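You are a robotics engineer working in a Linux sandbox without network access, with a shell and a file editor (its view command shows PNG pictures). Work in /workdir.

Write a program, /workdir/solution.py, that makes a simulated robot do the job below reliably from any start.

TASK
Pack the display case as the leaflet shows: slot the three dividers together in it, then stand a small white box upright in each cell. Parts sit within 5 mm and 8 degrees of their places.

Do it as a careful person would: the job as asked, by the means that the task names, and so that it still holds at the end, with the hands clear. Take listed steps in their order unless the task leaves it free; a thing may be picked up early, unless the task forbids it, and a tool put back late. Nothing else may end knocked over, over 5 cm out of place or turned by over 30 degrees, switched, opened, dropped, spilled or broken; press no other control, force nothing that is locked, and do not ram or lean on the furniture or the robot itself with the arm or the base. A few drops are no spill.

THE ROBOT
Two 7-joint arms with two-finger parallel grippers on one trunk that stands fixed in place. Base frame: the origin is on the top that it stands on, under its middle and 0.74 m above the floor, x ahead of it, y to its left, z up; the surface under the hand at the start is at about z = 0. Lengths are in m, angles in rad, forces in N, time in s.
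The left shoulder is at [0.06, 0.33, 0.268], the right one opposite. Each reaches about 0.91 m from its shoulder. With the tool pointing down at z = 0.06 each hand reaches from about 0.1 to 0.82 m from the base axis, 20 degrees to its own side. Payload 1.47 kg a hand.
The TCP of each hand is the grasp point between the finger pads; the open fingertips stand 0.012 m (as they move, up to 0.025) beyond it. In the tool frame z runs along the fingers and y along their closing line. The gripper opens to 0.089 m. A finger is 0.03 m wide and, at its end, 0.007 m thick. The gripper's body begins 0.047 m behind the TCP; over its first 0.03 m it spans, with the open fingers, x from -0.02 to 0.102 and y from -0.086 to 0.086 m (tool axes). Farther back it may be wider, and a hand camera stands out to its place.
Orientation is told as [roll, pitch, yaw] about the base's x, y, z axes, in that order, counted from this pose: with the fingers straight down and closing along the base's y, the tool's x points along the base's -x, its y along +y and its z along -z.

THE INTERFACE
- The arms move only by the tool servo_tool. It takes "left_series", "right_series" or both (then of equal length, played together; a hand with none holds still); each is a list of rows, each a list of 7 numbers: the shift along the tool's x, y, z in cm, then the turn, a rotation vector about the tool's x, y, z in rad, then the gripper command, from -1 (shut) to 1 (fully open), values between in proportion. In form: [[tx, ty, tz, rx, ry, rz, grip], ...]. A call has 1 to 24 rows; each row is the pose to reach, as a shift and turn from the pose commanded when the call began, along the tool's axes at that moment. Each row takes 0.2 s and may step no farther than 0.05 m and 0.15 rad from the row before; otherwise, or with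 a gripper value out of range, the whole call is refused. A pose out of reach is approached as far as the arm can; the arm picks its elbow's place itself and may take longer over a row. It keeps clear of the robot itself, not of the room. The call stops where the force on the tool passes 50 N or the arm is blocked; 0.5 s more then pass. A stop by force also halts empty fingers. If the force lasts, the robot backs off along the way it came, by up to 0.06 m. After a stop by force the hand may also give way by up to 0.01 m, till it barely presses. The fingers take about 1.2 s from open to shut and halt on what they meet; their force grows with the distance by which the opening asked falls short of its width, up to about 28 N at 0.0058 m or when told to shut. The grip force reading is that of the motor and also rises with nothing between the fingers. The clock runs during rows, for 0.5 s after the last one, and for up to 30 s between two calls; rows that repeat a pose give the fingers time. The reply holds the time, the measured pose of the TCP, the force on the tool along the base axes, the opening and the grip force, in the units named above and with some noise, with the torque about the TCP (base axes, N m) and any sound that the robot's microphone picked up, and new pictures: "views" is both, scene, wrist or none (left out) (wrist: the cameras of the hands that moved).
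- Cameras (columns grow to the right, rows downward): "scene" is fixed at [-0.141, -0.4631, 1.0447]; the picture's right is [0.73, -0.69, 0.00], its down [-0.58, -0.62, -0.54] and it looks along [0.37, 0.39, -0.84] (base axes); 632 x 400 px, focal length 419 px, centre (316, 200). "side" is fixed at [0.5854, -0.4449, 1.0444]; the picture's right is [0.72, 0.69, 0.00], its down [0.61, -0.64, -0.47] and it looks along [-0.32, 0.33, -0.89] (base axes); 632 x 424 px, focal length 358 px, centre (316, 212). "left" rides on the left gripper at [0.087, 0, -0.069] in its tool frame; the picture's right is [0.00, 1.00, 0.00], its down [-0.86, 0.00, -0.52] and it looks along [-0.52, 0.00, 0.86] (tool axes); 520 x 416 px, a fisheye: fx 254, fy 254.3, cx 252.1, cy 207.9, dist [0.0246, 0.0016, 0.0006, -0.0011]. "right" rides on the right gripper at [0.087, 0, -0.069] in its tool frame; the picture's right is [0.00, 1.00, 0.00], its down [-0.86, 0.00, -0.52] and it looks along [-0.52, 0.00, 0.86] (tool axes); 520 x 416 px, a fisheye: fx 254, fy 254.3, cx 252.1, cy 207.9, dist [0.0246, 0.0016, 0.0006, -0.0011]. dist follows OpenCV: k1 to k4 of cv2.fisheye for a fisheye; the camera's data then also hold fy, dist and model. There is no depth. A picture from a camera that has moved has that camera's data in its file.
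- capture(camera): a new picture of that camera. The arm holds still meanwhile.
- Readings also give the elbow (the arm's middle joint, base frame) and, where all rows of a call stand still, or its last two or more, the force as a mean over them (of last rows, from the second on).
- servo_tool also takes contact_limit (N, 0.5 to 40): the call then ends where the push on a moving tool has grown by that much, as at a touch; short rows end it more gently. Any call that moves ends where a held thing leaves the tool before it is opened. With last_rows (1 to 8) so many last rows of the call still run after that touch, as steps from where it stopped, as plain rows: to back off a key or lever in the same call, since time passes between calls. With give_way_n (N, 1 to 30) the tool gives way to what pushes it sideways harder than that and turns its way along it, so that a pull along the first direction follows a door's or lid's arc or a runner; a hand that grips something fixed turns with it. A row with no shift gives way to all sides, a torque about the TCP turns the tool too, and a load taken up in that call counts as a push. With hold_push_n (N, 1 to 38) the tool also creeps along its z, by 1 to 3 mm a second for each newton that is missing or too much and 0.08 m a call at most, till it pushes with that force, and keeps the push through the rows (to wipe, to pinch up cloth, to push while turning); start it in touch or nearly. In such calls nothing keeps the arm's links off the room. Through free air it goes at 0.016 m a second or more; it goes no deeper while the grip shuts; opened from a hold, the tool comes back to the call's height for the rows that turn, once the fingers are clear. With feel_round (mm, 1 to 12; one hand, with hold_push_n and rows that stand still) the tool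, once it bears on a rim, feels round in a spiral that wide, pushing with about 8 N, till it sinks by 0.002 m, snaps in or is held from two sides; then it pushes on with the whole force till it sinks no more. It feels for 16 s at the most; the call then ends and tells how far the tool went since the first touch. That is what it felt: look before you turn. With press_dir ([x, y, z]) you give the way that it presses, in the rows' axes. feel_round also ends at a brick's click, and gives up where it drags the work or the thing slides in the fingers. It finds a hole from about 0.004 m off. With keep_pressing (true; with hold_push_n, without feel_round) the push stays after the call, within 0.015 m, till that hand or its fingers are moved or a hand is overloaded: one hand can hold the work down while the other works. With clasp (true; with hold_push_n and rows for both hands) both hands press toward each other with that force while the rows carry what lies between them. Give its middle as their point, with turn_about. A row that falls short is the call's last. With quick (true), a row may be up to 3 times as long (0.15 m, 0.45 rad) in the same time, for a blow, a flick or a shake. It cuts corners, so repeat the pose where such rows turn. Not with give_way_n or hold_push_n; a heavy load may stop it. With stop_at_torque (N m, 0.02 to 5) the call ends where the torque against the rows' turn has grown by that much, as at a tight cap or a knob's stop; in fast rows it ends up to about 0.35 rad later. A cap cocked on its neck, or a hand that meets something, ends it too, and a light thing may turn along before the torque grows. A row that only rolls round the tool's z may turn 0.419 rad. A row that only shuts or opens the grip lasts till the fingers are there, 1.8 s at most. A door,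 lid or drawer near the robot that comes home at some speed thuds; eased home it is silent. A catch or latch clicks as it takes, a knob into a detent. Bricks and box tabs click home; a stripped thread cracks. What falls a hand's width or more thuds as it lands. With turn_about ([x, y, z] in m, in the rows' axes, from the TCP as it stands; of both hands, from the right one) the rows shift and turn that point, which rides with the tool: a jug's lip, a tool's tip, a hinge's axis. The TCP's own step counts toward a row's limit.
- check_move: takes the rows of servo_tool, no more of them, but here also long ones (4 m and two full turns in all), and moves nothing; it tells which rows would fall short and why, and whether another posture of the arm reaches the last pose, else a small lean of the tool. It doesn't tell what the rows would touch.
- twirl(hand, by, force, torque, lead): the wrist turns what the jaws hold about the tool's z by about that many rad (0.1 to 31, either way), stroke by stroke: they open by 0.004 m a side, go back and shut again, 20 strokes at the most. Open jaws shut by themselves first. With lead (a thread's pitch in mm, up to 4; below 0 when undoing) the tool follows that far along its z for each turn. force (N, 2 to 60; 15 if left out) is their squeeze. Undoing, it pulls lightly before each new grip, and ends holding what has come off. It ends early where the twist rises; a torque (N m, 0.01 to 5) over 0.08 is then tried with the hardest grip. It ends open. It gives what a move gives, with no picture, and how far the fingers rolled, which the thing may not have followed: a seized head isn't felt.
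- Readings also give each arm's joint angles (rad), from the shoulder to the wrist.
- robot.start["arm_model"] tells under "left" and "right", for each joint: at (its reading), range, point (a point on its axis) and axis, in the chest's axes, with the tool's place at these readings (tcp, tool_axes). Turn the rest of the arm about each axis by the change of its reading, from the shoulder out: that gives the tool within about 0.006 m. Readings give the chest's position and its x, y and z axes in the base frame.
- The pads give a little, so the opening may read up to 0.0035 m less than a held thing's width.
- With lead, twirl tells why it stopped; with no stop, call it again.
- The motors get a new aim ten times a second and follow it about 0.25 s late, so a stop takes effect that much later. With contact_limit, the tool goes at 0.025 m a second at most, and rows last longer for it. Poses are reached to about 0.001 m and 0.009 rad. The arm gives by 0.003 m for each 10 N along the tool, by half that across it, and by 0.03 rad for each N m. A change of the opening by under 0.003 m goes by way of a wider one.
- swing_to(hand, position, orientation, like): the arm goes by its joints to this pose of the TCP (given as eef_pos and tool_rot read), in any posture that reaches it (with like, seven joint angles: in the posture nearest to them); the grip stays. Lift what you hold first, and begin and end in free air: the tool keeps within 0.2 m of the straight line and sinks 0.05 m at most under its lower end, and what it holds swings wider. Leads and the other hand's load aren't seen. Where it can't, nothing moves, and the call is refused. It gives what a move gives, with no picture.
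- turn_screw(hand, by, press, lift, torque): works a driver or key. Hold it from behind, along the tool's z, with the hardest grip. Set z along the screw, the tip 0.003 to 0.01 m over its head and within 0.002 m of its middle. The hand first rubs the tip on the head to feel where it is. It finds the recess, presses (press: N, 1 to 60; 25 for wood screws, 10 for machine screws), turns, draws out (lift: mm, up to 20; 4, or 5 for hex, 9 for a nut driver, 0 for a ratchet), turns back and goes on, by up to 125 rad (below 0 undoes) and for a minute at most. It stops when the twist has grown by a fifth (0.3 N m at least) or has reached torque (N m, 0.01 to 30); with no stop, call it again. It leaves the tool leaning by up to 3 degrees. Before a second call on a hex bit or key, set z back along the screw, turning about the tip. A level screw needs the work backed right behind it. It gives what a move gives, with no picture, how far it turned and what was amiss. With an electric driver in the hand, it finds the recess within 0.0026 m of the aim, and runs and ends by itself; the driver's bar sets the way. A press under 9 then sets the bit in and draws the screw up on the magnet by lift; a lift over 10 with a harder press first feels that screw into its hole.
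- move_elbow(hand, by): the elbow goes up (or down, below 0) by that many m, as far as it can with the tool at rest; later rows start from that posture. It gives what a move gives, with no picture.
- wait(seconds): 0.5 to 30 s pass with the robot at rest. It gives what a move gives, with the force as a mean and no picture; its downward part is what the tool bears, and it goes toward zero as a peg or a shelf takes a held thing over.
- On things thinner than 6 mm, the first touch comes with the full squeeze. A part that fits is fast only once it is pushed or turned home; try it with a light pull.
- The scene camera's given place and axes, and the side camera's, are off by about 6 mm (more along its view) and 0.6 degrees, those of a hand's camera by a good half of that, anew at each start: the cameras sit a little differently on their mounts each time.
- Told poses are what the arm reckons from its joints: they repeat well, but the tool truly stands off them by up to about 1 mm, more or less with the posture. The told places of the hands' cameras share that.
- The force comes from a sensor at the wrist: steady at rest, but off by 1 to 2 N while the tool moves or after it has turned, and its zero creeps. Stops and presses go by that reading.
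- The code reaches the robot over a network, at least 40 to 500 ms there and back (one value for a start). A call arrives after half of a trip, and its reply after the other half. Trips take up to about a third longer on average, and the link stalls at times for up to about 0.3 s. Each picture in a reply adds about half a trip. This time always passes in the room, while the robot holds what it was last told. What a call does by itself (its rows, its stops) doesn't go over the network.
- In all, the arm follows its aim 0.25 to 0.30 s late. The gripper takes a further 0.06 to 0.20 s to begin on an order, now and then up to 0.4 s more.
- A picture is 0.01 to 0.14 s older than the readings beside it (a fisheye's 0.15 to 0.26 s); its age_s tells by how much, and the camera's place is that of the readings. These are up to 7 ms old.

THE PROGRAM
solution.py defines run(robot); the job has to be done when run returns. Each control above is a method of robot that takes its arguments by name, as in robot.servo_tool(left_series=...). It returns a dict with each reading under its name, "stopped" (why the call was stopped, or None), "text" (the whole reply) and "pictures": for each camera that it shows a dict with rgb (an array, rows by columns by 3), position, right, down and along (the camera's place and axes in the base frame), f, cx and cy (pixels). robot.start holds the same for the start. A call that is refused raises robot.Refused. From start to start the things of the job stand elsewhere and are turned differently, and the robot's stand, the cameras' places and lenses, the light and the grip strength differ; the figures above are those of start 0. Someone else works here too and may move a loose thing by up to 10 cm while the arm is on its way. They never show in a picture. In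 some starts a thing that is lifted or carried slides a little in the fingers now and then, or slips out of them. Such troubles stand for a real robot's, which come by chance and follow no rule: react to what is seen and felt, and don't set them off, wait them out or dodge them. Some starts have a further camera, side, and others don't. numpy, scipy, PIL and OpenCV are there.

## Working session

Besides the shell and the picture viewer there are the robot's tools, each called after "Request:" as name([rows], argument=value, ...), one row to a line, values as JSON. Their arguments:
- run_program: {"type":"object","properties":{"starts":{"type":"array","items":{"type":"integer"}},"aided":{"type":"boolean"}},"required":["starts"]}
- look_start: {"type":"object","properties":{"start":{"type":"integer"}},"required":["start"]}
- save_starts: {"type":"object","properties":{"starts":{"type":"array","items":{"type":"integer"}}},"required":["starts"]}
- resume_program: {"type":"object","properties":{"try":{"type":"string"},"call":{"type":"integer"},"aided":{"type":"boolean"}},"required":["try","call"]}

Start 0 reads:
clock: 0.0
left_eef_pos: [0.5377, 0.3166, 0.2567]
left_tool_rot: [0.0, -0.002, 0.002]
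left_force: [0.0, 0.0, 0.0]
left_moment: [0.0, 0.0, 0.0]
left_width: 0.0888
left_gripper_force: 0.0
left_joint angles: [1.794, -0.707, -1.412, 1.899, -0.705, 1.421, -2.583]
left_elbow: [0.151, 0.4978, 0.496]
right_eef_pos: [0.4337, -0.3306, 0.2562]
right_tool_rot: [0.0, 0.0, 0.0]
right_force: [0.0, 0.0, 0.0]
right_moment: [0.0, 0.0, 0.0]
right_width: 0.0888
right_gripper_force: 0.1
right_joint angles: [1.536, -1.082, -1.042, 2.22, -0.869, 1.642, -2.367]
right_elbow: [0.0969, -0.578, 0.429]
chest position: [0.0002, 0.0001, 0.2679]
chest axes: [[1.0, 0.0, 0.0], [0.0, 1.0, 0.0], [0.0, 0.0, 1.0]]
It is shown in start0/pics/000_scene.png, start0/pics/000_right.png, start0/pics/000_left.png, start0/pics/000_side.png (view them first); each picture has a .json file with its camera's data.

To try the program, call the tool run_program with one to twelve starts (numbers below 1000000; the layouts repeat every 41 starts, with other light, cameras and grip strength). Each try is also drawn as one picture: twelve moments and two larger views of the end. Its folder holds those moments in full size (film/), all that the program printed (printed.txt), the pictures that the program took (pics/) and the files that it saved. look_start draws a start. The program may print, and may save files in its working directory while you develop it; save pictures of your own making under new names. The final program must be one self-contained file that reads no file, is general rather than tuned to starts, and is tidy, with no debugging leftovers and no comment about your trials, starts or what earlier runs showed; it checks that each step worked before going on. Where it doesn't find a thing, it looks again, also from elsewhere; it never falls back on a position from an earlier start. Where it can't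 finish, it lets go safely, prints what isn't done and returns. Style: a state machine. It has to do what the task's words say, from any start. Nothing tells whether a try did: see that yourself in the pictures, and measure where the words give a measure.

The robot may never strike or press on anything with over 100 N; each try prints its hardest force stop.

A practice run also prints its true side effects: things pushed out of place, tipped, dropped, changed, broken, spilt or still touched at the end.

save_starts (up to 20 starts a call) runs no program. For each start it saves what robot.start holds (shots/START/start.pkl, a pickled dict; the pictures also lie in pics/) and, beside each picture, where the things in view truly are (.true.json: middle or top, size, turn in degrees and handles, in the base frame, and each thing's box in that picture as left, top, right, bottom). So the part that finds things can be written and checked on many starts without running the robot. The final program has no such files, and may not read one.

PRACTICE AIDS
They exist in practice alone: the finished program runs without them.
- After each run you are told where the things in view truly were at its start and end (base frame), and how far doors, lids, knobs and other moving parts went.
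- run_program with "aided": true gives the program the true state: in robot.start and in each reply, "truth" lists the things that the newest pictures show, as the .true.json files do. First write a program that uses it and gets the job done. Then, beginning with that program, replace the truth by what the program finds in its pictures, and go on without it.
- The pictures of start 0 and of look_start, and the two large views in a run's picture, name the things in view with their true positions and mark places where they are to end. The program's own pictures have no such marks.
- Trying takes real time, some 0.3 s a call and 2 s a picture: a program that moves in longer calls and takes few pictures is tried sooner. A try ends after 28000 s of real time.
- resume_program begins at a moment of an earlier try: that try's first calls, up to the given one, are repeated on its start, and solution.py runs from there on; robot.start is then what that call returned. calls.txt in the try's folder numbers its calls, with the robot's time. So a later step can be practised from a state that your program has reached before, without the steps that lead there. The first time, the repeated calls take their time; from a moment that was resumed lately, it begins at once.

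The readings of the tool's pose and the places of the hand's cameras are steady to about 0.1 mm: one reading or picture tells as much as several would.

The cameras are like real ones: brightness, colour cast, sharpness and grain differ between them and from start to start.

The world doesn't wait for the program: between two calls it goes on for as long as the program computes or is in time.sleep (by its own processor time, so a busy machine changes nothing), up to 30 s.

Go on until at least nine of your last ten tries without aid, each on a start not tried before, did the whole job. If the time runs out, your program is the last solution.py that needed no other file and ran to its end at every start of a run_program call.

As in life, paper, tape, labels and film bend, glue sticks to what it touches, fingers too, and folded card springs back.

```bash
cd /workdir; ls -laR . | head -50; cat start0/pics/*.json; nproc; free -g; python3 -V
```

```text
.:
total 16
drwxr-xr-x  4 agent agent 4096 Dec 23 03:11 .
drwxr-xr-x 22 root  root  4096 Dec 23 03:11 ..
drwxr-xr-x  2 agent agent 4096 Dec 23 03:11 pics
drwxr-xr-x  3 agent agent 4096 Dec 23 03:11 start0

./pics:
total 8
drwxr-xr-x 2 agent agent 4096 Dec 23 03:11 .
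drwxr-xr-x 4 agent agent 4096 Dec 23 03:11 ..

./start0:
total 12
drwxr-xr-x 3 agent agent 4096 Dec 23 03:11 .
drwxr-xr-x 4 agent agent 4096 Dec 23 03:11 ..
drwxr-xr-x 2 agent agent 4096 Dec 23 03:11 pics

./start0/pics:
total 1528
drwxr-xr-x 2 agent agent   4096 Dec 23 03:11 .
drwxr-xr-x 3 agent agent   4096 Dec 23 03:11 ..
-rw-r--r-- 1 agent agent    270 Jan  1  1970 000_left.json
-rw-r--r-- 1 agent agent 334659 Jan  1  1970 000_left.png
-rw-r--r-- 1 agent agent    271 Jan  1  1970 000_right.json
-rw-r--r-- 1 agent agent 337516 Jan  1  1970 000_right.png
-rw-r--r-- 1 agent agent    198 Jan  1  1970 000_scene.json
-rw-r--r-- 1 agent agent 447586 Jan  1  1970 000_scene.png
-rw-r--r-- 1 agent agent    196 Jan  1  1970 000_side.json
-rw-r--r-- 1 agent agent 410233 Jan  1  1970 000_side.png
{"position": [0.4514, 0.3165, 0.3266], "right": [-0.0024, 1.0, -0.0009], "down": [0.8548, 0.0025, 0.519], "along": [0.519, 0.0006, -0.8548], "f": 254.0, "cx": 252.1, "cy": 207.9, "fy": 254.3, "dist": [0.0246, 0.0016, 0.0006, -0.0011], "model": "fisheye", "age_s": 0.196}{"position": [0.3471, -0.3305, 0.326], "right": [-0.0009, 1.0, -0.0003], "down": [0.8555, 0.001, 0.5179], "along": [0.5179, 0.0003, -0.8555], "f": 254.0, "cx": 252.1, "cy": 207.9, "fy": 254.3, "dist": [0.0246, 0.0016, 0.0006, -0.0011], "model": "fisheye", "age_s": 0.162}{"position": [-0.141, -0.4631, 1.0447], "right": [0.7286, -0.685, 0.0], "down": [-0.5783, -0.6151, -0.5359], "along": [0.3671, 0.3905, -0.8443], "f": 418.6, "cx": 316.0, "cy": 200.0, "age_s": 0.094}{"position": [0.5854, -0.4449, 1.0444], "right": [0.7192, 0.6948, 0.0], "down": [0.6149, -0.6365, -0.4656], "along": [-0.3235, 0.3348, -0.885], "f": 358.1, "cx": 316.0, "cy": 212.0, "age_s": 0.09}2
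               total        used        free      shared  buff/cache   available
Mem:               3           0           3           0           0           3
Swap:              0           0           0
Python 3.13.15
```

View /workdir/start0/pics/000_scene.png

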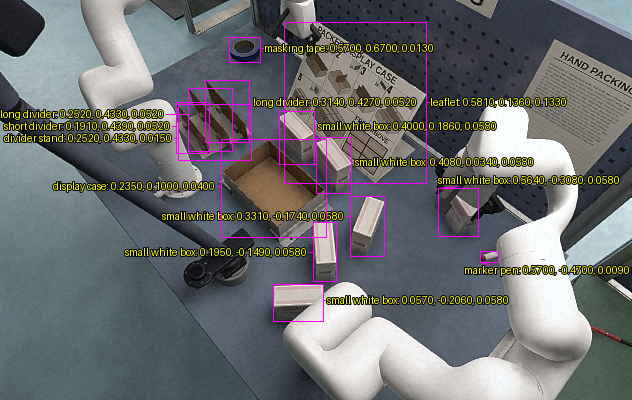

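View /workdir/start0/pics/000_side.png

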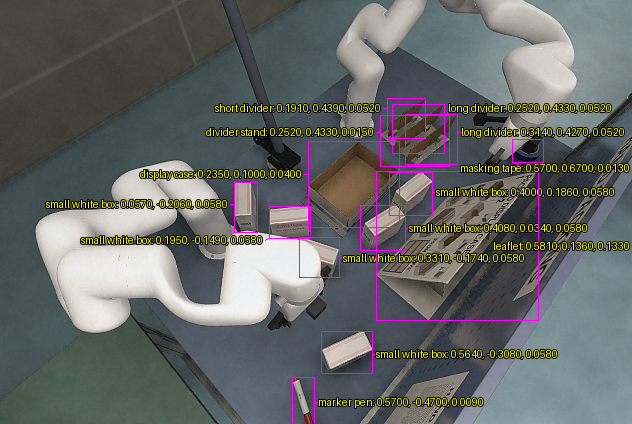

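View /workdir/start0/pics/000_left.png

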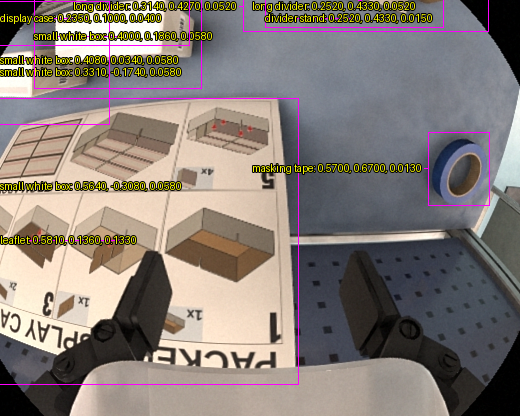

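View /workdir/start0/pics/000_right.png

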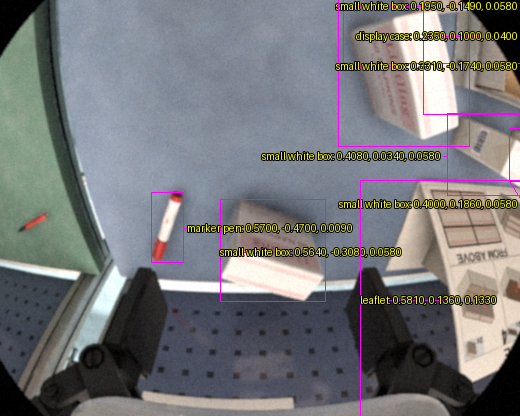

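Request:
save_starts(starts=[0,1,2,3,4,5,6,7,8,9,10,11,12,13,14,15,16,17,18,19])

```text
shots/0: start.pkl, pics/000_scene.true.json, pics/000_right.true.json, pics/000_left.true.json, pics/000_side.true.json
shots/1: start.pkl, pics/000_scene.true.json, pics/000_right.true.json, pics/000_left.true.json, pics/000_side.true.json
shots/2: start.pkl, pics/000_scene.true.json, pics/000_right.true.json, pics/000_left.true.json, pics/000_side.true.json
shots/3: start.pkl, pics/000_scene.true.json, pics/000_right.true.json, pics/000_left.true.json, pics/000_side.true.json
shots/4: start.pkl, pics/000_scene.true.json, pics/000_right.true.json, pics/000_left.true.json, pics/000_side.true.json
shots/5: start.pkl, pics/000_scene.true.json, pics/000_right.true.json, pics/000_left.true.json, pics/000_side.true.json
shots/6: start.pkl, pics/000_scene.true.json, pics/000_right.true.json, pics/000_left.true.json, pics/000_side.true.json
shots/7: start.pkl, pics/000_scene.true.json, pics/000_right.true.json, pics/000_left.true.json, pics/000_side.true.json
shots/8: start.pkl, pics/000_scene.true.json, pics/000_right.true.json, pics/000_left.true.json, pics/000_side.true.json
shots/9: start.pkl, pics/000_scene.true.json, pics/000_right.true.json, pics/000_left.true.json, pics/000_side.true.json
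shots/10: start.pkl, pics/000_scene.true.json, pics/000_right.true.json, pics/000_left.true.json, pics/000_side.true.json
shots/11: start.pkl, pics/000_scene.true.json, pics/000_right.true.json, pics/000_left.true.json, pics/000_side.true.json
shots/12: start.pkl, pics/000_scene.true.json, pics/000_right.true.json, pics/000_left.true.json, pics/000_side.true.json
shots/13: start.pkl, pics/000_scene.true.json, pics/000_right.true.json, pics/000_left.true.json, pics/000_side.true.json
shots/14: start.pkl, pics/000_scene.true.json, pics/000_right.true.json, pics/000_left.true.json, pics/000_side.true.json
shots/15: start.pkl, pics/000_scene.true.json, pics/000_right.true.json, pics/000_left.true.json, pics/000_side.true.json
shots/16: start.pkl, pics/000_scene.true.json, pics/000_right.true.json, pics/000_left.true.json, pics/000_side.true.json
shots/17: start.pkl, pics/000_scene.true.json, pics/000_right.true.json, pics/000_left.true.json, pics/000_side.true.json
shots/18: start.pkl, pics/000_scene.true.json, pics/000_right.true.json, pics/000_left.true.json, pics/000_side.true.json
shots/19: start.pkl, pics/000_scene.true.json, pics/000_right.true.json, pics/000_left.true.json, pics/000_side.true.json
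```

```bash
cd /workdir; ls -R shots/0; cat shots/0/pics/000_scene.true.json; python3 -c "
import pickle
d=pickle.load(open('shots/0/start.pkl','rb'))
for k,v in d.items():
    if k=='pictures':
        for c,p in v.items(): print(c,{a:(b if a!='rgb' else b.shape) for a,b in p.items()})
    else: print(k,repr(v))
"; pip list 2>/dev/null
```

```text
shots/0:
pics
start.pkl

shots/0/pics:
000_left.json
000_left.png
000_left.true.json
000_right.json
000_right.png
000_right.true.json
000_scene.json
000_scene.png
000_scene.true.json
000_side.json
000_side.png
000_side.true.json
{"time_s": 0.0, "things": [{"name": "short divider", "centre": [0.191, 0.439, 0.052], "size": [0.179, 0.003, 0.088], "yaw": -96.0, "tilt": 0, "foot_top_z": [0.008, 0.096], "box": [176, 102, 209, 153]}, {"name": "long divider", "centre": [0.252, 0.433, 0.052], "size": [0.239, 0.003, 0.088], "yaw": -96.0, "tilt": 0, "foot_top_z": [0.008, 0.096], "box": [188, 88, 232, 151]}, {"name": "long divider", "centre": [0.314, 0.427, 0.052], "size": [0.239, 0.003, 0.088], "yaw": -96.0, "tilt": 0, "foot_top_z": [0.008, 0.096], "box": [205, 80, 249, 142]}, {"name": "small white box", "centre": [0.408, 0.034, 0.058], "size": [0.115, 0.05, 0.115], "yaw": 77.0, "tilt": 0, "foot_top_z": [0.0, 0.115], "box": [316, 137, 351, 193]}, {"name": "small white box", "centre": [0.057, -0.206, 0.058], "size": [0.115, 0.05, 0.115], "yaw": 139.0, "tilt": 0, "foot_top_z": [0.0, 0.115], "box": [273, 284, 323, 321]}, {"name": "small white box", "centre": [0.195, -0.149, 0.058], "size": [0.115, 0.05, 0.115], "yaw": -129.0, "tilt": 0, "foot_top_z": [0.0, 0.115], "box": [313, 222, 336, 281]}, {"name": "small white box", "centre": [0.331, -0.174, 0.058], "size": [0.115, 0.05, 0.115], "yaw": -156.0, "tilt": 0, "foot_top_z": [0.0, 0.115], "box":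 [350, 196, 384, 256]}, {"name": "small white box", "centre": [0.4, 0.186, 0.058], "size": [0.115, 0.05, 0.115], "yaw": -96.0, "tilt": 0, "foot_top_z": [0.0, 0.115], "box": [279, 111, 314, 164]}, {"name": "small white box", "centre": [0.564, -0.308, 0.058], "size": [0.115, 0.05, 0.115], "yaw": -113.0, "tilt": 0, "foot_top_z": [0.0, 0.115], "box": [438, 188, 478, 236]}, {"name": "leaflet", "centre": [0.581, 0.136, 0.133], "size": [0.42, 0.193, 0.265], "yaw": -90.0, "tilt": 0, "foot_top_z": [0.0, 0.265], "box": [284, 22, 426, 183]}, {"name": "marker pen", "centre": [0.57, -0.47, 0.009], "size": [0.135, 0.02, 0.018], "yaw": -25.0, "tilt": 0, "foot_top_z": [0.0, 0.018], "box": [480, 251, 498, 262]}, {"name": "divider stand", "centre": [0.252, 0.433, 0.015], "size": [0.18, 0.18, 0.03], "yaw": -96.0, "tilt": 0, "foot_top_z": [0.0, 0.03], "box": [178, 104, 251, 160]}, {"name": "masking tape", "centre": [0.57, 0.67, 0.013], "size": [0.112, 0.112, 0.025], "yaw": -90.0, "tilt": 0, "foot_top_z": [0.0, 0.025], "box": [229, 37, 260, 62]}, {"name": "display case", "centre": [0.235, 0.1, 0.04], "size": [0.247, 0.174, 0.08], "yaw": -90.0, "tilt": 0, "foot_top_z": [0.0, 0.08], "box": [221, 139, 326, 237]}]}stopped None
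text 'clock: 0.0\nleft_eef_pos: [0.5377, 0.3166, 0.2567]\nleft_tool_rot: [0.0, -0.002, 0.002]\nleft_force: [0.0, 0.0, 0.0]\nleft_moment: [0.0, 0.0, 0.0]\nleft_width: 0.0888\nleft_gripper_force: 0.0\nleft_joint angles: [1.794, -0.707, -1.412, 1.899, -0.705, 1.421, -2.583]\nleft_elbow: [0.151, 0.4978, 0.496]\nright_eef_pos: [0.4337, -0.3306, 0.2562]\nright_tool_rot: [0.0, 0.0, 0.0]\nright_force: [0.0, 0.0, 0.0]\nright_moment: [0.0, 0.0, 0.0]\nright_width: 0.0888\nright_gripper_force: 0.1\nright_joint angles: [1.536, -1.082, -1.042, 2.22, -0.869, 1.642, -2.367]\nright_elbow: [0.0969, -0.578, 0.429]\nchest position: [0.0002, 0.0001, 0.2679]\nchest axes: [[1.0, 0.0, 0.0], [0.0, 1.0, 0.0], [0.0, 0.0, 1.0]]'
clock 0.0
left_eef_pos [0.5377, 0.3166, 0.2567]
left_tool_rot [0.0, -0.002, 0.002]
left_force [0.0, 0.0, 0.0]
left_moment [0.0, 0.0, 0.0]
left_width 0.0888
left_gripper_force 0.0
left_joint angles [1.794, -0.707, -1.412, 1.899, -0.705, 1.421, -2.583]
left_elbow [0.151, 0.4978, 0.496]
right_eef_pos [0.4337, -0.3306, 0.2562]
right_tool_rot [0.0, 0.0, 0.0]
right_force [0.0, 0.0, 0.0]
right_moment [0.0, 0.0, 0.0]
right_width 0.0888
right_gripper_force 0.1
right_joint angles [1.536, -1.082, -1.042, 2.22, -0.869, 1.642, -2.367]
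right_elbow [0.0969, -0.578, 0.429]
chest position [0.0002, 0.0001, 0.2679]
chest axes [[1.0, 0.0, 0.0], [0.0, 1.0, 0.0], [0.0, 0.0, 1.0]]
scene {'position': array([-0.141 , -0.4631,  1.0447]), 'right': array([ 0.7286, -0.685 ,  0.    ]), 'down': array([-0.5783, -0.6151, -0.5359]), 'along': array([ 0.3671,  0.3905, -0.8443]), 'f': 418.6, 'cx': 316.0, 'cy': 200.0, 'age_s': 0.094, 'rgb': (400, 632, 3)}
right {'position': array([ 0.3471, -0.3305,  0.326 ]), 'right': array([-9.e-04,  1.e+00, -3.e-04]), 'down': array([0.8555, 0.001 , 0.5179]), 'along': array([ 5.179e-01,  3.000e-04, -8.555e-01]), 'f': 254.0, 'cx': 252.1, 'cy': 207.9, 'fy': 254.3, 'dist': array([ 0.0246,  0.0016,  0.0006, -0.0011]), 'model': 'fisheye', 'age_s': 0.162, 'rgb': (416, 520, 3)}
left {'position': array([0.4514, 0.3165, 0.3266]), 'right': array([-2.4e-03,  1.0e+00, -9.0e-04]), 'down': array([0.8548, 0.0025, 0.519 ]), 'along': array([ 5.190e-01,  6.000e-04, -8.548e-01]), 'f': 254.0, 'cx': 252.1, 'cy': 207.9, 'fy': 254.3, 'dist': array([ 0.0246,  0.0016,  0.0006, -0.0011]), 'model': 'fisheye', 'age_s': 0.196, 'rgb': (416, 520, 3)}
side {'position': array([ 0.5854, -0.4449,  1.0444]), 'right': array([0.7192, 0.6948, 0.    ]), 'down': array([ 0.6149, -0.6365, -0.4656]), 'along': array([-0.3235,  0.3348, -0.885 ]), 'f': 358.1, 'cx': 316.0, 'cy': 212.0, 'age_s': 0.09, 'rgb': (424, 632, 3)}
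arm_model {'left': {'at': [1.7949, -0.70703, -1.41284, 1.89962, -0.70599, 1.42017, -2.58379], 'range': [[-3.05433, 3.05433], [-2.02458, 2.05949], [-3.05433, 3.05433], [-0.05236, 3.15905], [-3.05433, 3.05433], [-1.65806, 3.10669], [-3.05433, 3.05433]], 'point': [[0.06, 0.33, 0.0], [0.06, 0.33, 0.0], [0.1023, 0.5156, 0.2228], [0.1514, 0.4979, 0.2282], [0.473, 0.357, 0.2355], [0.473, 0.357, 0.2355], [0.5376, 0.3168, 0.1386]], 'axis': [[0.0, 0.0, -1.0], [0.975, -0.2222, 0.0], [-0.1443, -0.6333, -0.7603], [0.3202, 0.6971, -0.6415], [-0.8395, 0.5226, 0.1488], [0.5285, 0.8489, 0.0001], [-0.0011, 0.0006, 1.0]], 'slides': [False, False, False, False, False, False, False], 'tcp': [0.5378, 0.3167, -0.0112], 'tool_axes': [[-1.0, -0.0011, -0.0011], [-0.0011, 1.0, -0.0006], [0.0011, -0.0006, -1.0]]}, 'right': {'at': [1.53502, -1.08228, -1.04214, 2.22023, -0.87005, 1.64218, -2.36684], 'range': [[-3.05433, 3.05433], [-2.02458, 2.05949], [-3.05433, 3.05433], [-0.05236, 3.15905], [-3.05433, 3.05433], [-1.65806, 3.10669], [-3.05433, 3.05433]], 'point': [[0.06, -0.33, 0.0], [0.06, -0.33, 0.0], [0.0508, -0.5886, 0.1375], [0.0965, -0.5778, 0.1609], [0.3796, -0.3837, 0.2351], [0.3796, -0.3837, 0.2351], [0.4339, -0.3306, 0.1381]], 'axis': [[0.0, 0.0, 1.0], [-0.9994, 0.0357, 0.0], [-0.0315, -0.8825, 0.4693], [-0.4897, 0.423, 0.7624], [0.713, 0.6975, 0.0709], [-0.6993, 0.7148, 0.0001], [-0.0003, -0.0002, -1.0]], 'slides': [False, False, False, False, False, False, False], 'tcp': [0.4339, -0.3306, -0.0117], 'tool_axes': [[-1.0, 0.0004, 0.0003], [0.0004, 1.0, -0.0002], [-0.0003, -0.0002, -1.0]]}}
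```

Request:
save_starts(starts=[20,21,22,23,24,25,26,27,28,29,30,31,32,33,34,35,36,37,38,39])

```text
shots/20: start.pkl, pics/000_scene.true.json, pics/000_right.true.json, pics/000_left.true.json, pics/000_side.true.json
shots/21: start.pkl, pics/000_scene.true.json, pics/000_right.true.json, pics/000_left.true.json, pics/000_side.true.json
shots/22: start.pkl, pics/000_scene.true.json, pics/000_right.true.json, pics/000_left.true.json, pics/000_side.true.json
shots/23: start.pkl, pics/000_scene.true.json, pics/000_right.true.json, pics/000_left.true.json, pics/000_side.true.json
shots/24: start.pkl, pics/000_scene.true.json, pics/000_right.true.json, pics/000_left.true.json, pics/000_side.true.json
shots/25: start.pkl, pics/000_scene.true.json, pics/000_right.true.json, pics/000_left.true.json, pics/000_side.true.json
shots/26: start.pkl, pics/000_scene.true.json, pics/000_right.true.json, pics/000_left.true.json, pics/000_side.true.json
shots/27: start.pkl, pics/000_scene.true.json, pics/000_right.true.json, pics/000_left.true.json, pics/000_side.true.json
shots/28: start.pkl, pics/000_scene.true.json, pics/000_right.true.json, pics/000_left.true.json, pics/000_side.true.json
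shots/29: start.pkl, pics/000_scene.true.json, pics/000_right.true.json, pics/000_left.true.json, pics/000_side.true.json
shots/30: start.pkl, pics/000_scene.true.json, pics/000_right.true.json, pics/000_left.true.json, pics/000_side.true.json
shots/31: start.pkl, pics/000_scene.true.json, pics/000_right.true.json, pics/000_left.true.json, pics/000_side.true.json
shots/32: start.pkl, pics/000_scene.true.json, pics/000_right.true.json, pics/000_left.true.json, pics/000_side.true.json
shots/33: start.pkl, pics/000_scene.true.json, pics/000_right.true.json, pics/000_left.true.json, pics/000_side.true.json
shots/34: start.pkl, pics/000_scene.true.json, pics/000_right.true.json, pics/000_left.true.json, pics/000_side.true.json
shots/35: start.pkl, pics/000_scene.true.json, pics/000_right.true.json, pics/000_left.true.json, pics/000_side.true.json
shots/36: start.pkl, pics/000_scene.true.json, pics/000_right.true.json, pics/000_left.true.json, pics/000_side.true.json
shots/37: start.pkl, pics/000_scene.true.json, pics/000_right.true.json, pics/000_left.true.json, pics/000_side.true.json
shots/38: start.pkl, pics/000_scene.true.json, pics/000_right.true.json, pics/000_left.true.json, pics/000_side.true.json
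shots/39: start.pkl, pics/000_scene.true.json, pics/000_right.true.json, pics/000_left.true.json, pics/000_side.true.json
```

```bash
cd /workdir; mkdir -p dev v; cat > dev/mont.py <<'E'
import sys,pickle,cv2,numpy as np
def mont(ims,cols,scale=1):
    h=max(i.shape[0] for i in ims); w=max(i.shape[1] for i in ims)
    rows=(len(ims)+cols-1)//cols
    M=np.zeros((rows*h,cols*w,3),np.uint8)
    for k,i in enumerate(ims):
        M[k//cols*h:k//cols*h+i.shape[0],k%cols*w:k%cols*w+i.shape[1]]=i
    if scale!=1: M=cv2.resize(M,None,fx=scale,fy=scale,interpolation=cv2.INTER_CUBIC if scale>1 else cv2.INTER_AREA)
    return M
E
python3 -c "
import sys; sys.path.insert(0,'dev')
from mont import *
ims=[cv2.imread(f'shots/{s}/pics/000_scene.png') for s in range(9)]
cv2.imwrite('v/a.png',mont(ims,3))
ims=[cv2.imread(f'shots/{s}/pics/000_scene.png') for s in range(9,18)]
cv2.imwrite('v/b.png',mont(ims,3))
i=cv2.imread('shots/0/pics/000_scene.png')[10:330,150:500]
cv2.imwrite('v/c.png',mont([i],1,4))
"
python3 -c "
import json
for s in range(40):
    import glob
    T={}
    for f in glob.glob(f'shots/{s}/pics/*.true.json'):
        for t in json.load(open(f))['things']:
            T[(t['name'],tuple(t['centre']))]=t
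    print(s, len(glob.glob(f'shots/{s}/pics/*.true.json')))
    for k,t in sorted(T.items()):
        if s<6 or t['name'] in('display case','divider stand','leaflet'): print('   ',t['name'],t['centre'],t['size'],t['yaw'],t['tilt'])
"
```

```text
0 4
    display case [0.235, 0.1, 0.04] [0.247, 0.174, 0.08] -90.0 0
    divider stand [0.252, 0.433, 0.015] [0.18, 0.18, 0.03] -96.0 0
    leaflet [0.581, 0.136, 0.133] [0.42, 0.193, 0.265] -90.0 0
    long divider [0.252, 0.433, 0.052] [0.239, 0.003, 0.088] -96.0 0
    long divider [0.314, 0.427, 0.052] [0.239, 0.003, 0.088] -96.0 0
    marker pen [0.57, -0.47, 0.009] [0.135, 0.02, 0.018] -25.0 0
    masking tape [0.57, 0.67, 0.013] [0.112, 0.112, 0.025] -90.0 0
    short divider [0.191, 0.439, 0.052] [0.179, 0.003, 0.088] -96.0 0
    small white box [0.057, -0.206, 0.058] [0.115, 0.05, 0.115] 139.0 0
    small white box [0.195, -0.149, 0.058] [0.115, 0.05, 0.115] -129.0 0
    small white box [0.331, -0.174, 0.058] [0.115, 0.05, 0.115] -156.0 0
    small white box [0.4, 0.186, 0.058] [0.115, 0.05, 0.115] -96.0 0
    small white box [0.408, 0.034, 0.058] [0.115, 0.05, 0.115] 77.0 0
    small white box [0.564, -0.308, 0.058] [0.115, 0.05, 0.115] -113.0 0
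1 4
    display case [0.285, 0.25, 0.04] [0.247, 0.174, 0.08] -90.0 0
    divider stand [0.306, 0.573, 0.015] [0.18, 0.18, 0.03] -103.0 0
    leaflet [0.605, 0.224, 0.133] [0.42, 0.193, 0.265] -92.0 0
    long divider [0.306, 0.573, 0.052] [0.239, 0.003, 0.088] -103.0 0
    long divider [0.366, 0.559, 0.052] [0.239, 0.003, 0.088] -103.0 0
    marker pen [0.62, -0.32, 0.009] [0.135, 0.02, 0.018] -25.0 0
    short divider [0.246, 0.586, 0.052] [0.179, 0.003, 0.088] -103.0 0
    small white box [0.107, -0.162, 0.058] [0.115, 0.05, 0.115] 16.0 0
    small white box [0.162, 0.007, 0.058] [0.115, 0.05, 0.115] -18.0 0
    small white box [0.319, -0.225, 0.058] [0.115, 0.05, 0.115] 82.0 0
    small white box [0.325, -0.009, 0.058] [0.115, 0.05, 0.115] -70.0 0
    small white box [0.435, -0.09, 0.058] [0.115, 0.05, 0.115] -70.0 0
    small white box [0.442, 0.128, 0.058] [0.115, 0.05, 0.115] -85.0 0
2 4
    display case [0.285, 0.25, 0.04] [0.247, 0.174, 0.08] -90.0 0
    divider stand [0.383, 0.513, 0.015] [0.18, 0.18, 0.03] -114.0 0
    leaflet [0.621, 0.199, 0.133] [0.42, 0.193, 0.265] -91.0 0
    long divider [0.383, 0.513, 0.052] [0.239, 0.003, 0.088] -114.0 0
    long divider [0.44, 0.488, 0.052] [0.239, 0.003, 0.088] -114.0 0
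    short divider [0.327, 0.539, 0.052] [0.179, 0.003, 0.088] -114.0 0
    small white box [0.087, 0.115, 0.058] [0.115, 0.05, 0.115] -51.0 0
    small white box [0.226, -0.155, 0.058] [0.115, 0.05, 0.115] 176.0 0
    small white box [0.329, -0.273, 0.058] [0.115, 0.05, 0.115] 89.0 0
    small white box [0.398, 0.031, 0.058] [0.115, 0.05, 0.115] 172.0 0
    small white box [0.455, -0.221, 0.058] [0.115, 0.05, 0.115] 83.0 0
    small white box [0.563, -0.069, 0.058] [0.115, 0.05, 0.115] 172.0 0
3 4
    display case [0.285, -0.25, 0.04] [0.247, 0.174, 0.08] -90.0 0
    divider stand [0.189, 0.074, 0.015] [0.18, 0.18, 0.03] -115.0 0
    leaflet [0.548, -0.246, 0.133] [0.42, 0.193, 0.265] -78.0 0
    long divider [0.189, 0.074, 0.052] [0.239, 0.003, 0.088] -115.0 0
    long divider [0.246, 0.048, 0.052] [0.239, 0.003, 0.088] -115.0 0
    short divider [0.133, 0.1, 0.052] [0.179, 0.003, 0.088] -115.0 0
    small white box [0.121, -0.182, 0.058] [0.115, 0.05, 0.115] -60.0 0
    small white box [0.177, -0.677, 0.058] [0.115, 0.05, 0.115] 110.0 0
    small white box [0.211, -0.465, 0.058] [0.115, 0.05, 0.115] -76.0 0
    small white box [0.318, -0.644, 0.058] [0.115, 0.05, 0.115] -103.0 0
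    small white box [0.52, -0.691, 0.058] [0.115, 0.05, 0.115] 89.0 0
    small white box [0.52, -0.532, 0.058] [0.115, 0.05, 0.115] 4.0 0
4 4
    display case [0.285, 0.15, 0.04] [0.247, 0.174, 0.08] -90.0 0
    divider stand [0.393, 0.427, 0.015] [0.18, 0.18, 0.03] -75.0 0
    leaflet [0.629, 0.157, 0.133] [0.42, 0.193, 0.265] -89.0 0
    long divider [0.393, 0.427, 0.052] [0.239, 0.003, 0.088] -75.0 0
    long divider [0.453, 0.443, 0.052] [0.239, 0.003, 0.088] -75.0 0
    short divider [0.333, 0.411, 0.052] [0.179, 0.003, 0.088] -75.0 0
    small white box [0.082, -0.193, 0.058] [0.115, 0.05, 0.115] 35.0 0
    small white box [0.127, -0.002, 0.058] [0.115, 0.05, 0.115] 62.0 0
    small white box [0.251, -0.135, 0.058] [0.115, 0.05, 0.115] 136.0 0
    small white box [0.372, -0.273, 0.058] [0.115, 0.05, 0.115] 93.0 0
    small white box [0.469, 0.124, 0.058] [0.115, 0.05, 0.115] 112.0 0
    small white box [0.472, -0.119, 0.058] [0.115, 0.05, 0.115] 163.0 0
5 4
    display case [0.285, -0.25, 0.04] [0.247, 0.174, 0.08] -90.0 0
    divider stand [0.244, 0.124, 0.015] [0.18, 0.18, 0.03] -112.0 0
    leaflet [0.629, -0.2, 0.133] [0.42, 0.193, 0.265] -90.0 0
    long divider [0.244, 0.124, 0.052] [0.239, 0.003, 0.088] -112.0 0
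    long divider [0.301, 0.101, 0.052] [0.239, 0.003, 0.088] -112.0 0
    short divider [0.186, 0.147, 0.052] [0.179, 0.003, 0.088] -112.0 0
    small white box [0.111, -0.753, 0.058] [0.115, 0.05, 0.115] -154.0 0
    small white box [0.177, -0.437, 0.058] [0.115, 0.05, 0.115] -172.0 0
    small white box [0.215, -0.543, 0.058] [0.115, 0.05, 0.115] 31.0 0
    small white box [0.396, -0.577, 0.058] [0.115, 0.05, 0.115] -38.0 0
    small white box [0.454, -0.264, 0.058] [0.115, 0.05, 0.115] 29.0 0
    small white box [0.483, -0.748, 0.058] [0.115, 0.05, 0.115] -76.0 0
6 4
    display case [0.285, -0.05, 0.04] [0.247, 0.174, 0.08] -90.0 0
    divider stand [0.252, 0.318, 0.015] [0.18, 0.18, 0.03] -85.0 0
    leaflet [0.619, -0.03, 0.133] [0.42, 0.193, 0.265] -90.0 0
7 4
    display case [0.285, -0.25, 0.04] [0.247, 0.174, 0.08] -90.0 0
    divider stand [0.183, 0.034, 0.015] [0.18, 0.18, 0.03] -82.0 0
    leaflet [0.629, -0.232, 0.133] [0.42, 0.193, 0.265] -88.0 0
8 4
    display case [0.285, 0.25, 0.04] [0.247, 0.174, 0.08] -90.0 0
    divider stand [0.335, 0.574, 0.015] [0.18, 0.18, 0.03] -88.0 0
    leaflet [0.623, 0.237, 0.133] [0.42, 0.193, 0.265] -88.0 0
9 4
    display case [0.285, 0.15, 0.04] [0.247, 0.174, 0.08] -90.0 0
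    divider stand [0.43, 0.506, 0.015] [0.18, 0.18, 0.03] -77.0 0
    leaflet [0.607, 0.17, 0.133] [0.42, 0.193, 0.265] -91.0 0
10 4
    display case [0.285, 0.15, 0.04] [0.247, 0.174, 0.08] -90.0 0
    divider stand [0.374, 0.476, 0.015] [0.18, 0.18, 0.03] -119.0 0
    leaflet [0.616, 0.19, 0.133] [0.42, 0.193, 0.265] -88.0 0
11 4
    display case [0.285, 0.25, 0.04] [0.247, 0.174, 0.08] -90.0 0
    divider stand [0.401, 0.6, 0.015] [0.18, 0.18, 0.03] -80.0 0
    leaflet [0.627, 0.288, 0.133] [0.42, 0.193, 0.265] -87.0 0
12 4
    divider stand [0.223, 0.534, 0.015] [0.18, 0.18, 0.03] -58.0 0
    leaflet [0.612, 0.281, 0.133] [0.42, 0.193, 0.265] -91.0 0
13 4
    display case [0.285, -0.05, 0.04] [0.247, 0.174, 0.08] -90.0 0
    divider stand [0.24, 0.247, 0.015] [0.18, 0.18, 0.03] -98.0 0
    leaflet [0.534, -0.063, 0.133] [0.42, 0.193, 0.265] -89.0 0
14 4
    display case [0.285, 0.1, 0.04] [0.247, 0.174, 0.08] -90.0 0
    divider stand [0.252, 0.435, 0.015] [0.18, 0.18, 0.03] -117.0 0
    leaflet [0.616, 0.156, 0.133] [0.42, 0.193, 0.265] -86.0 0
15 4
    display case [0.285, -0.25, 0.04] [0.247, 0.174, 0.08] -90.0 0
    divider stand [0.338, 0.096, 0.015] [0.18, 0.18, 0.03] -112.0 0
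    leaflet [0.592, -0.191, 0.133] [0.42, 0.193, 0.265] -90.0 0
16 4
    display case [0.285, 0.25, 0.04] [0.247, 0.174, 0.08] -90.0 0
    divider stand [0.307, 0.561, 0.015] [0.18, 0.18, 0.03] -86.0 0
    leaflet [0.633, 0.224, 0.133] [0.42, 0.193, 0.265] -90.0 0
17 4
    display case [0.285, 0.25, 0.04] [0.247, 0.174, 0.08] -90.0 0
    divider stand [0.252, 0.588, 0.015] [0.18, 0.18, 0.03] -68.0 0
    leaflet [0.55, 0.183, 0.133] [0.42, 0.193, 0.265] -99.0 0
18 4
    display case [0.285, -0.25, 0.04] [0.247, 0.174, 0.08] -90.0 0
    divider stand [0.205, 0.085, 0.015] [0.18, 0.18, 0.03] -127.0 0
    leaflet [0.613, -0.119, 0.133] [0.42, 0.193, 0.265] -96.0 0
19 4
    display case [0.285, 0.25, 0.04] [0.247, 0.174, 0.08] -90.0 0
    divider stand [0.235, 0.542, 0.015] [0.18, 0.18, 0.03] -68.0 0
    leaflet [0.566, 0.385, 0.133] [0.42, 0.193, 0.265] -77.0 0
20 4
    display case [0.285, 0.25, 0.04] [0.247, 0.174, 0.08] -90.0 0
    divider stand [0.242, 0.553, 0.015] [0.18, 0.18, 0.03] -76.0 0
    leaflet [0.555, 0.302, 0.133] [0.42, 0.193, 0.265] -81.0 0
21 4
    display case [0.285, 0.25, 0.04] [0.247, 0.174, 0.08] -90.0 0
    divider stand [0.379, 0.592, 0.015] [0.18, 0.18, 0.03] -101.0 0
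    leaflet [0.607, 0.284, 0.133] [0.42, 0.193, 0.265] -92.0 0
22 4
    display case [0.185, 0.1, 0.04] [0.247, 0.174, 0.08] -90.0 0
    divider stand [0.285, 0.406, 0.015] [0.18, 0.18, 0.03] -63.0 0
    leaflet [0.532, 0.116, 0.133] [0.42, 0.193, 0.265] -89.0 0
23 4
    display case [0.285, 0.25, 0.04] [0.247, 0.174, 0.08] -90.0 0
    divider stand [0.217, 0.563, 0.015] [0.18, 0.18, 0.03] -115.0 0
    leaflet [0.605, 0.302, 0.133] [0.42, 0.193, 0.265] -90.0 0
24 4
    display case [0.285, 0.0, 0.04] [0.247, 0.174, 0.08] -90.0 0
    leaflet [0.611, 0.038, 0.133] [0.42, 0.193, 0.265] -91.0 0
25 4
    display case [0.285, 0.25, 0.04] [0.247, 0.174, 0.08] -90.0 0
    divider stand [0.334, 0.549, 0.015] [0.18, 0.18, 0.03] -121.0 0
    leaflet [0.636, 0.309, 0.133] [0.42, 0.193, 0.265] -90.0 0
26 4
    display case [0.285, 0.25, 0.04] [0.247, 0.174, 0.08] -90.0 0
    divider stand [0.348, 0.51, 0.015] [0.18, 0.18, 0.03] -97.0 0
    leaflet [0.578, 0.328, 0.133] [0.42, 0.193, 0.265] -92.0 0
27 4
    display case [0.285, -0.15, 0.04] [0.247, 0.174, 0.08] -90.0 0
    divider stand [0.395, 0.186, 0.015] [0.18, 0.18, 0.03] -102.0 0
    leaflet [0.619, -0.127, 0.133] [0.42, 0.193, 0.265] -89.0 0
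28 4
    display case [0.285, -0.25, 0.04] [0.247, 0.174, 0.08] -90.0 0
    divider stand [0.243, 0.121, 0.015] [0.18, 0.18, 0.03] -67.0 0
    leaflet [0.625, -0.178, 0.133] [0.42, 0.193, 0.265] -89.0 0
29 4
    display case [0.285, -0.25, 0.04] [0.247, 0.174, 0.08] -90.0 0
    divider stand [0.264, 0.052, 0.015] [0.18, 0.18, 0.03] -73.0 0
    leaflet [0.57, -0.159, 0.133] [0.42, 0.193, 0.265] -101.0 0
30 4
    display case [0.285, 0.15, 0.04] [0.247, 0.174, 0.08] -90.0 0
    divider stand [0.224, 0.485, 0.015] [0.18, 0.18, 0.03] -79.0 0
    leaflet [0.576, 0.24, 0.133] [0.42, 0.193, 0.265] -77.0 0
31 4
    display case [0.285, 0.15, 0.04] [0.247, 0.174, 0.08] -90.0 0
    divider stand [0.329, 0.449, 0.015] [0.18, 0.18, 0.03] -90.0 0
    leaflet [0.617, 0.143, 0.133] [0.42, 0.193, 0.265] -93.0 0
32 4
    display case [0.285, 0.15, 0.04] [0.247, 0.174, 0.08] -90.0 0
    divider stand [0.383, 0.473, 0.015] [0.18, 0.18, 0.03] -83.0 0
    leaflet [0.619, 0.17, 0.133] [0.42, 0.193, 0.265] -90.0 0
33 4
    display case [0.285, 0.15, 0.04] [0.247, 0.174, 0.08] -90.0 0
    divider stand [0.214, 0.508, 0.015] [0.18, 0.18, 0.03] -66.0 0
    leaflet [0.53, 0.122, 0.133] [0.42, 0.193, 0.265] -88.0 0
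34 4
    divider stand [0.235, 0.509, 0.015] [0.18, 0.18, 0.03] -82.0 0
35 4
    display case [0.285, -0.25, 0.04] [0.247, 0.174, 0.08] -90.0 0
    divider stand [0.269, 0.091, 0.015] [0.18, 0.18, 0.03] -85.0 0
    leaflet [0.635, -0.194, 0.133] [0.42, 0.193, 0.265] -91.0 0
36 4
    display case [0.285, 0.25, 0.04] [0.247, 0.174, 0.08] -90.0 0
    divider stand [0.218, 0.565, 0.015] [0.18, 0.18, 0.03] -57.0 0
    leaflet [0.622, 0.293, 0.133] [0.42, 0.193, 0.265] -91.0 0
37 4
    display case [0.285, 0.25, 0.04] [0.247, 0.174, 0.08] -90.0 0
    divider stand [0.243, 0.526, 0.015] [0.18, 0.18, 0.03] -95.0 0
    leaflet [0.57, 0.35, 0.133] [0.42, 0.193, 0.265] -80.0 0
38 4
    display case [0.285, 0.25, 0.04] [0.247, 0.174, 0.08] -90.0 0
    divider stand [0.265, 0.564, 0.015] [0.18, 0.18, 0.03] -72.0 0
    leaflet [0.63, 0.283, 0.133] [0.42, 0.193, 0.265] -91.0 0
39 4
    display case [0.285, 0.15, 0.04] [0.247, 0.174, 0.08] -90.0 0
    divider stand [0.241, 0.496, 0.015] [0.18, 0.18, 0.03] -73.0 0
    leaflet [0.602, 0.218, 0.133] [0.42, 0.193, 0.265] -87.0 0
```

View /workdir/v/a.png

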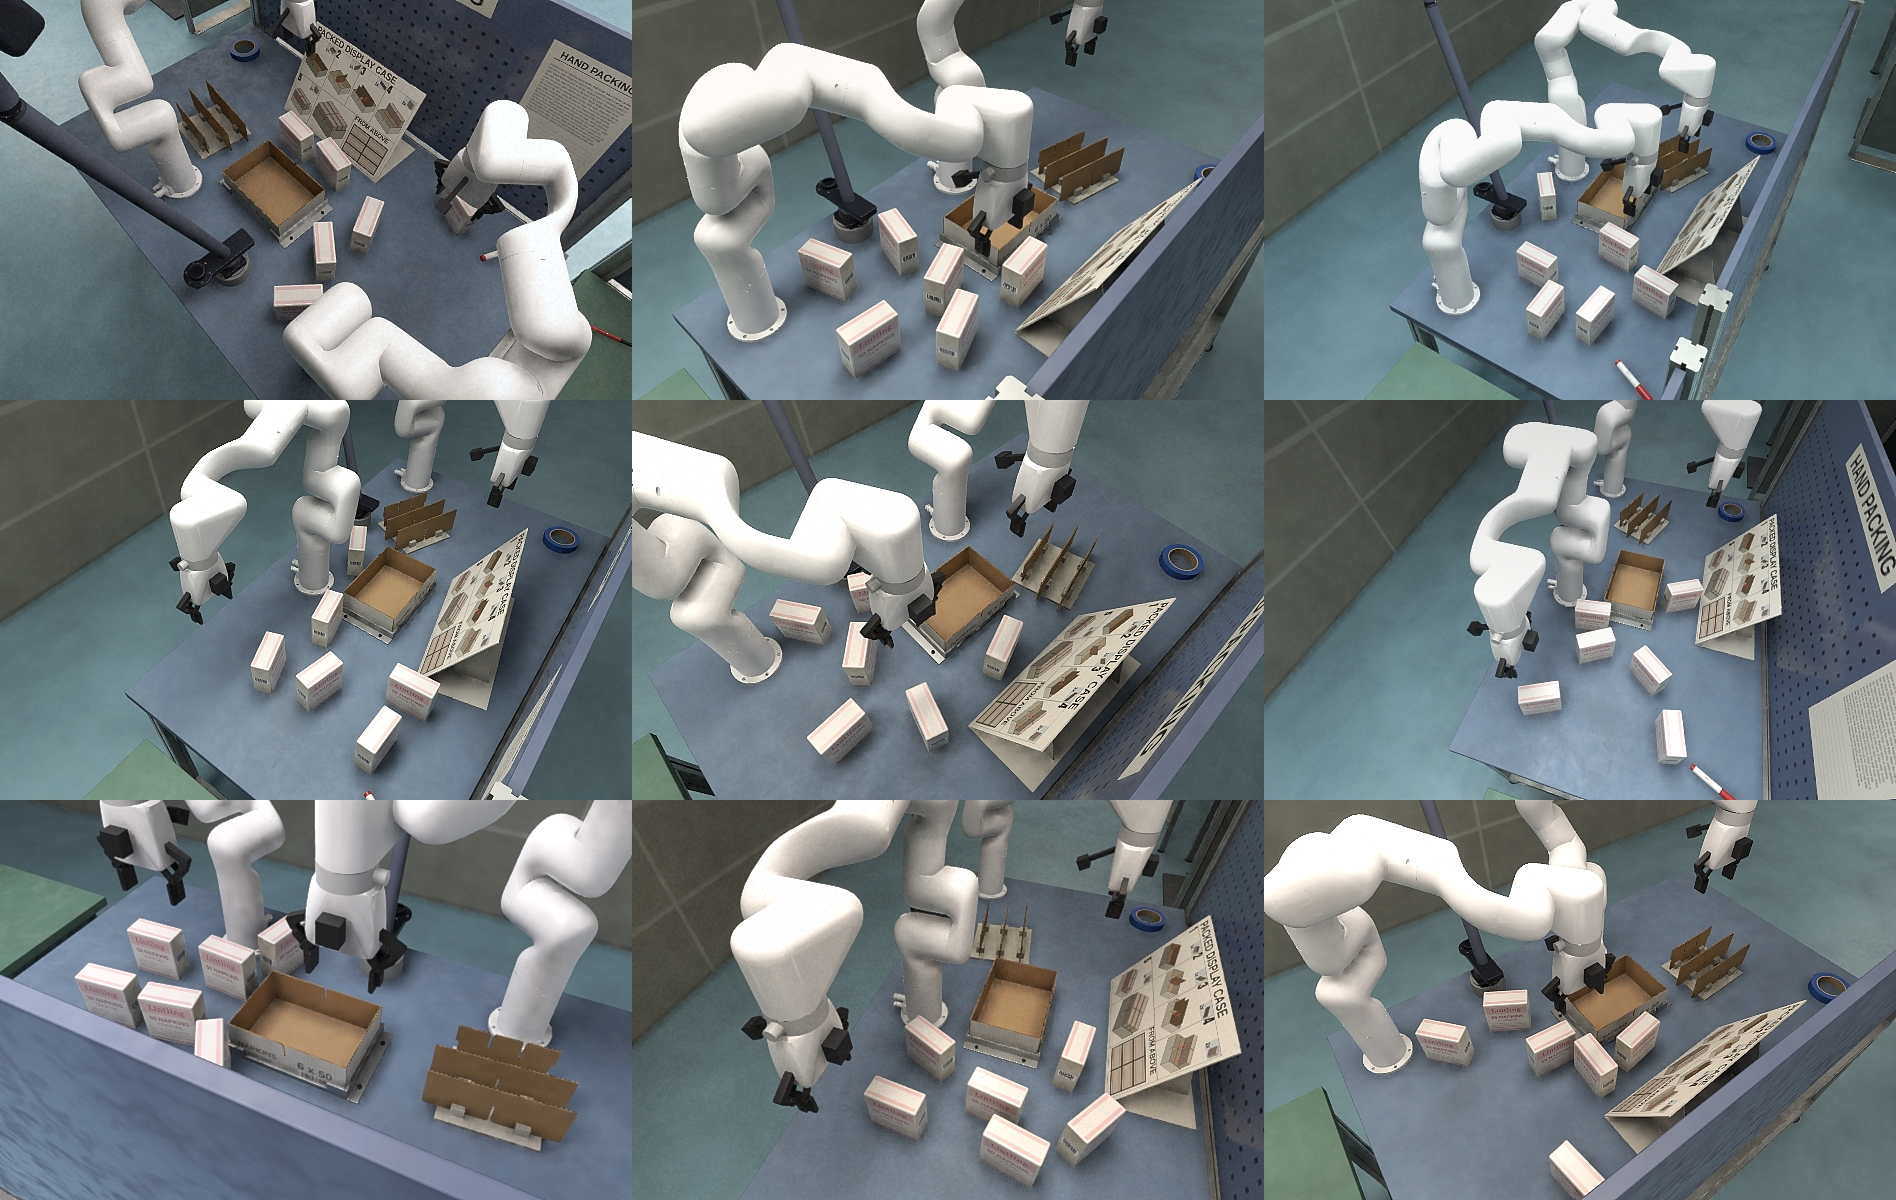

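View /workdir/v/c.png

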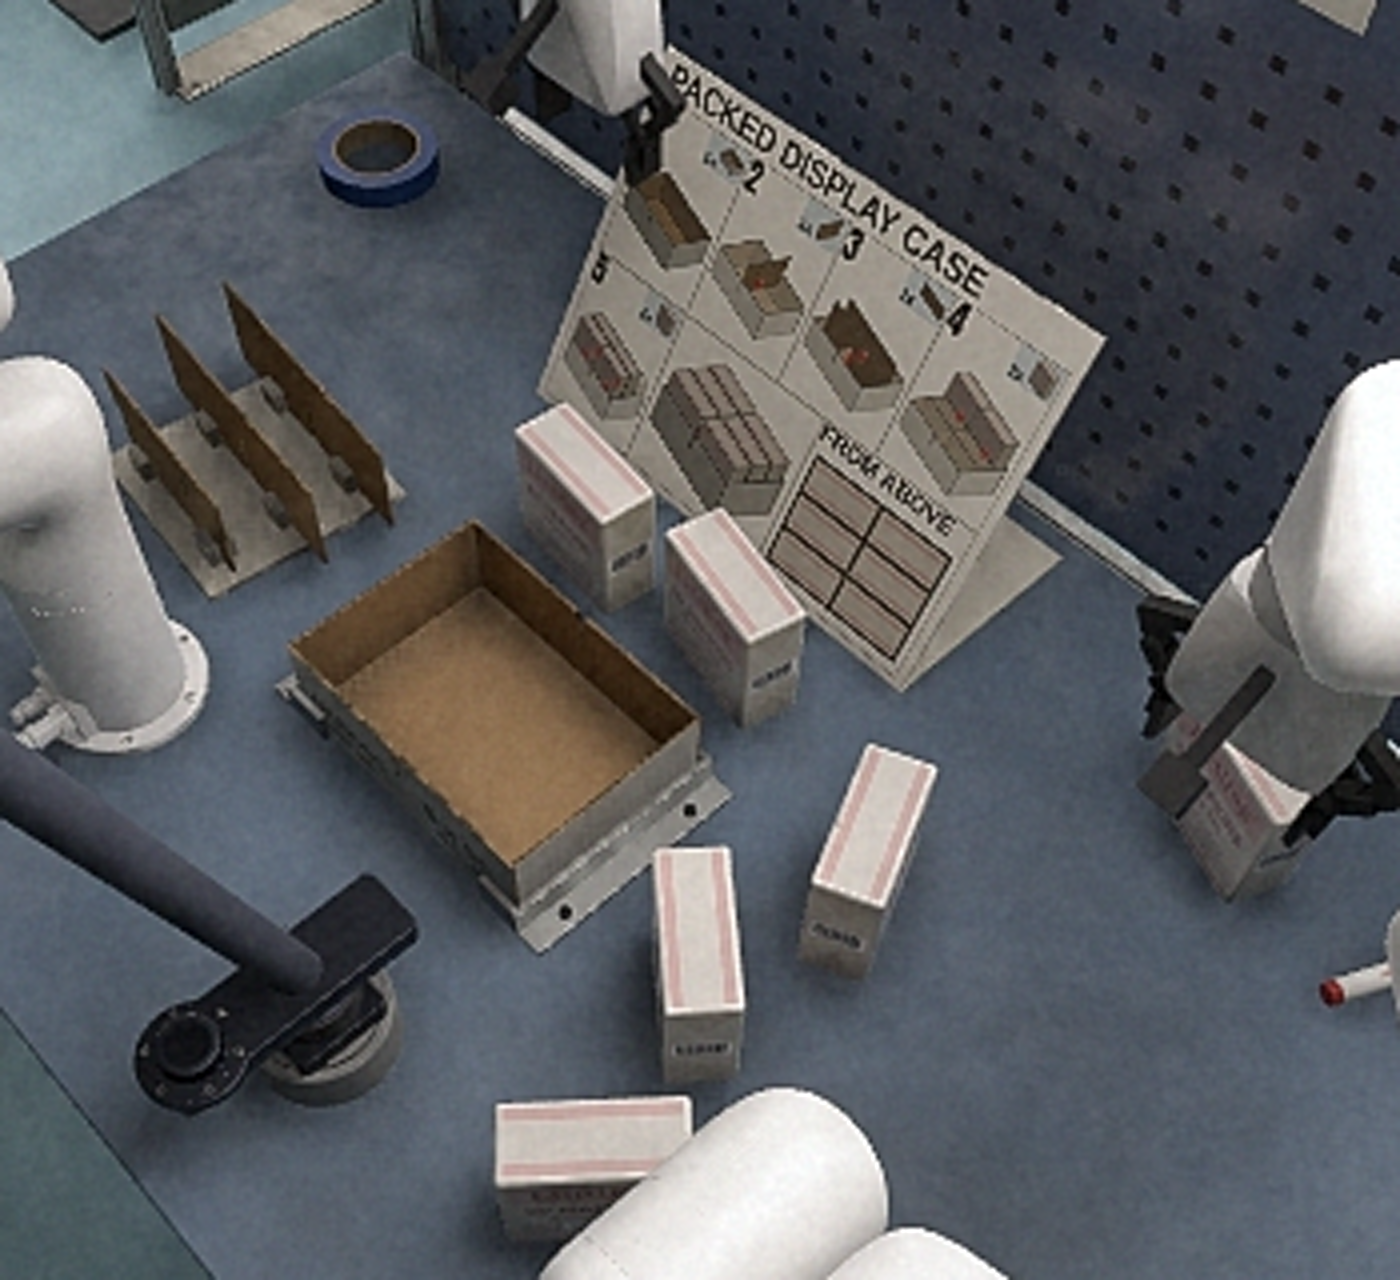

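Request:
save_starts(starts=[40])

```text
shots/40: start.pkl, pics/000_scene.true.json, pics/000_right.true.json, pics/000_left.true.json, pics/000_side.true.json
```

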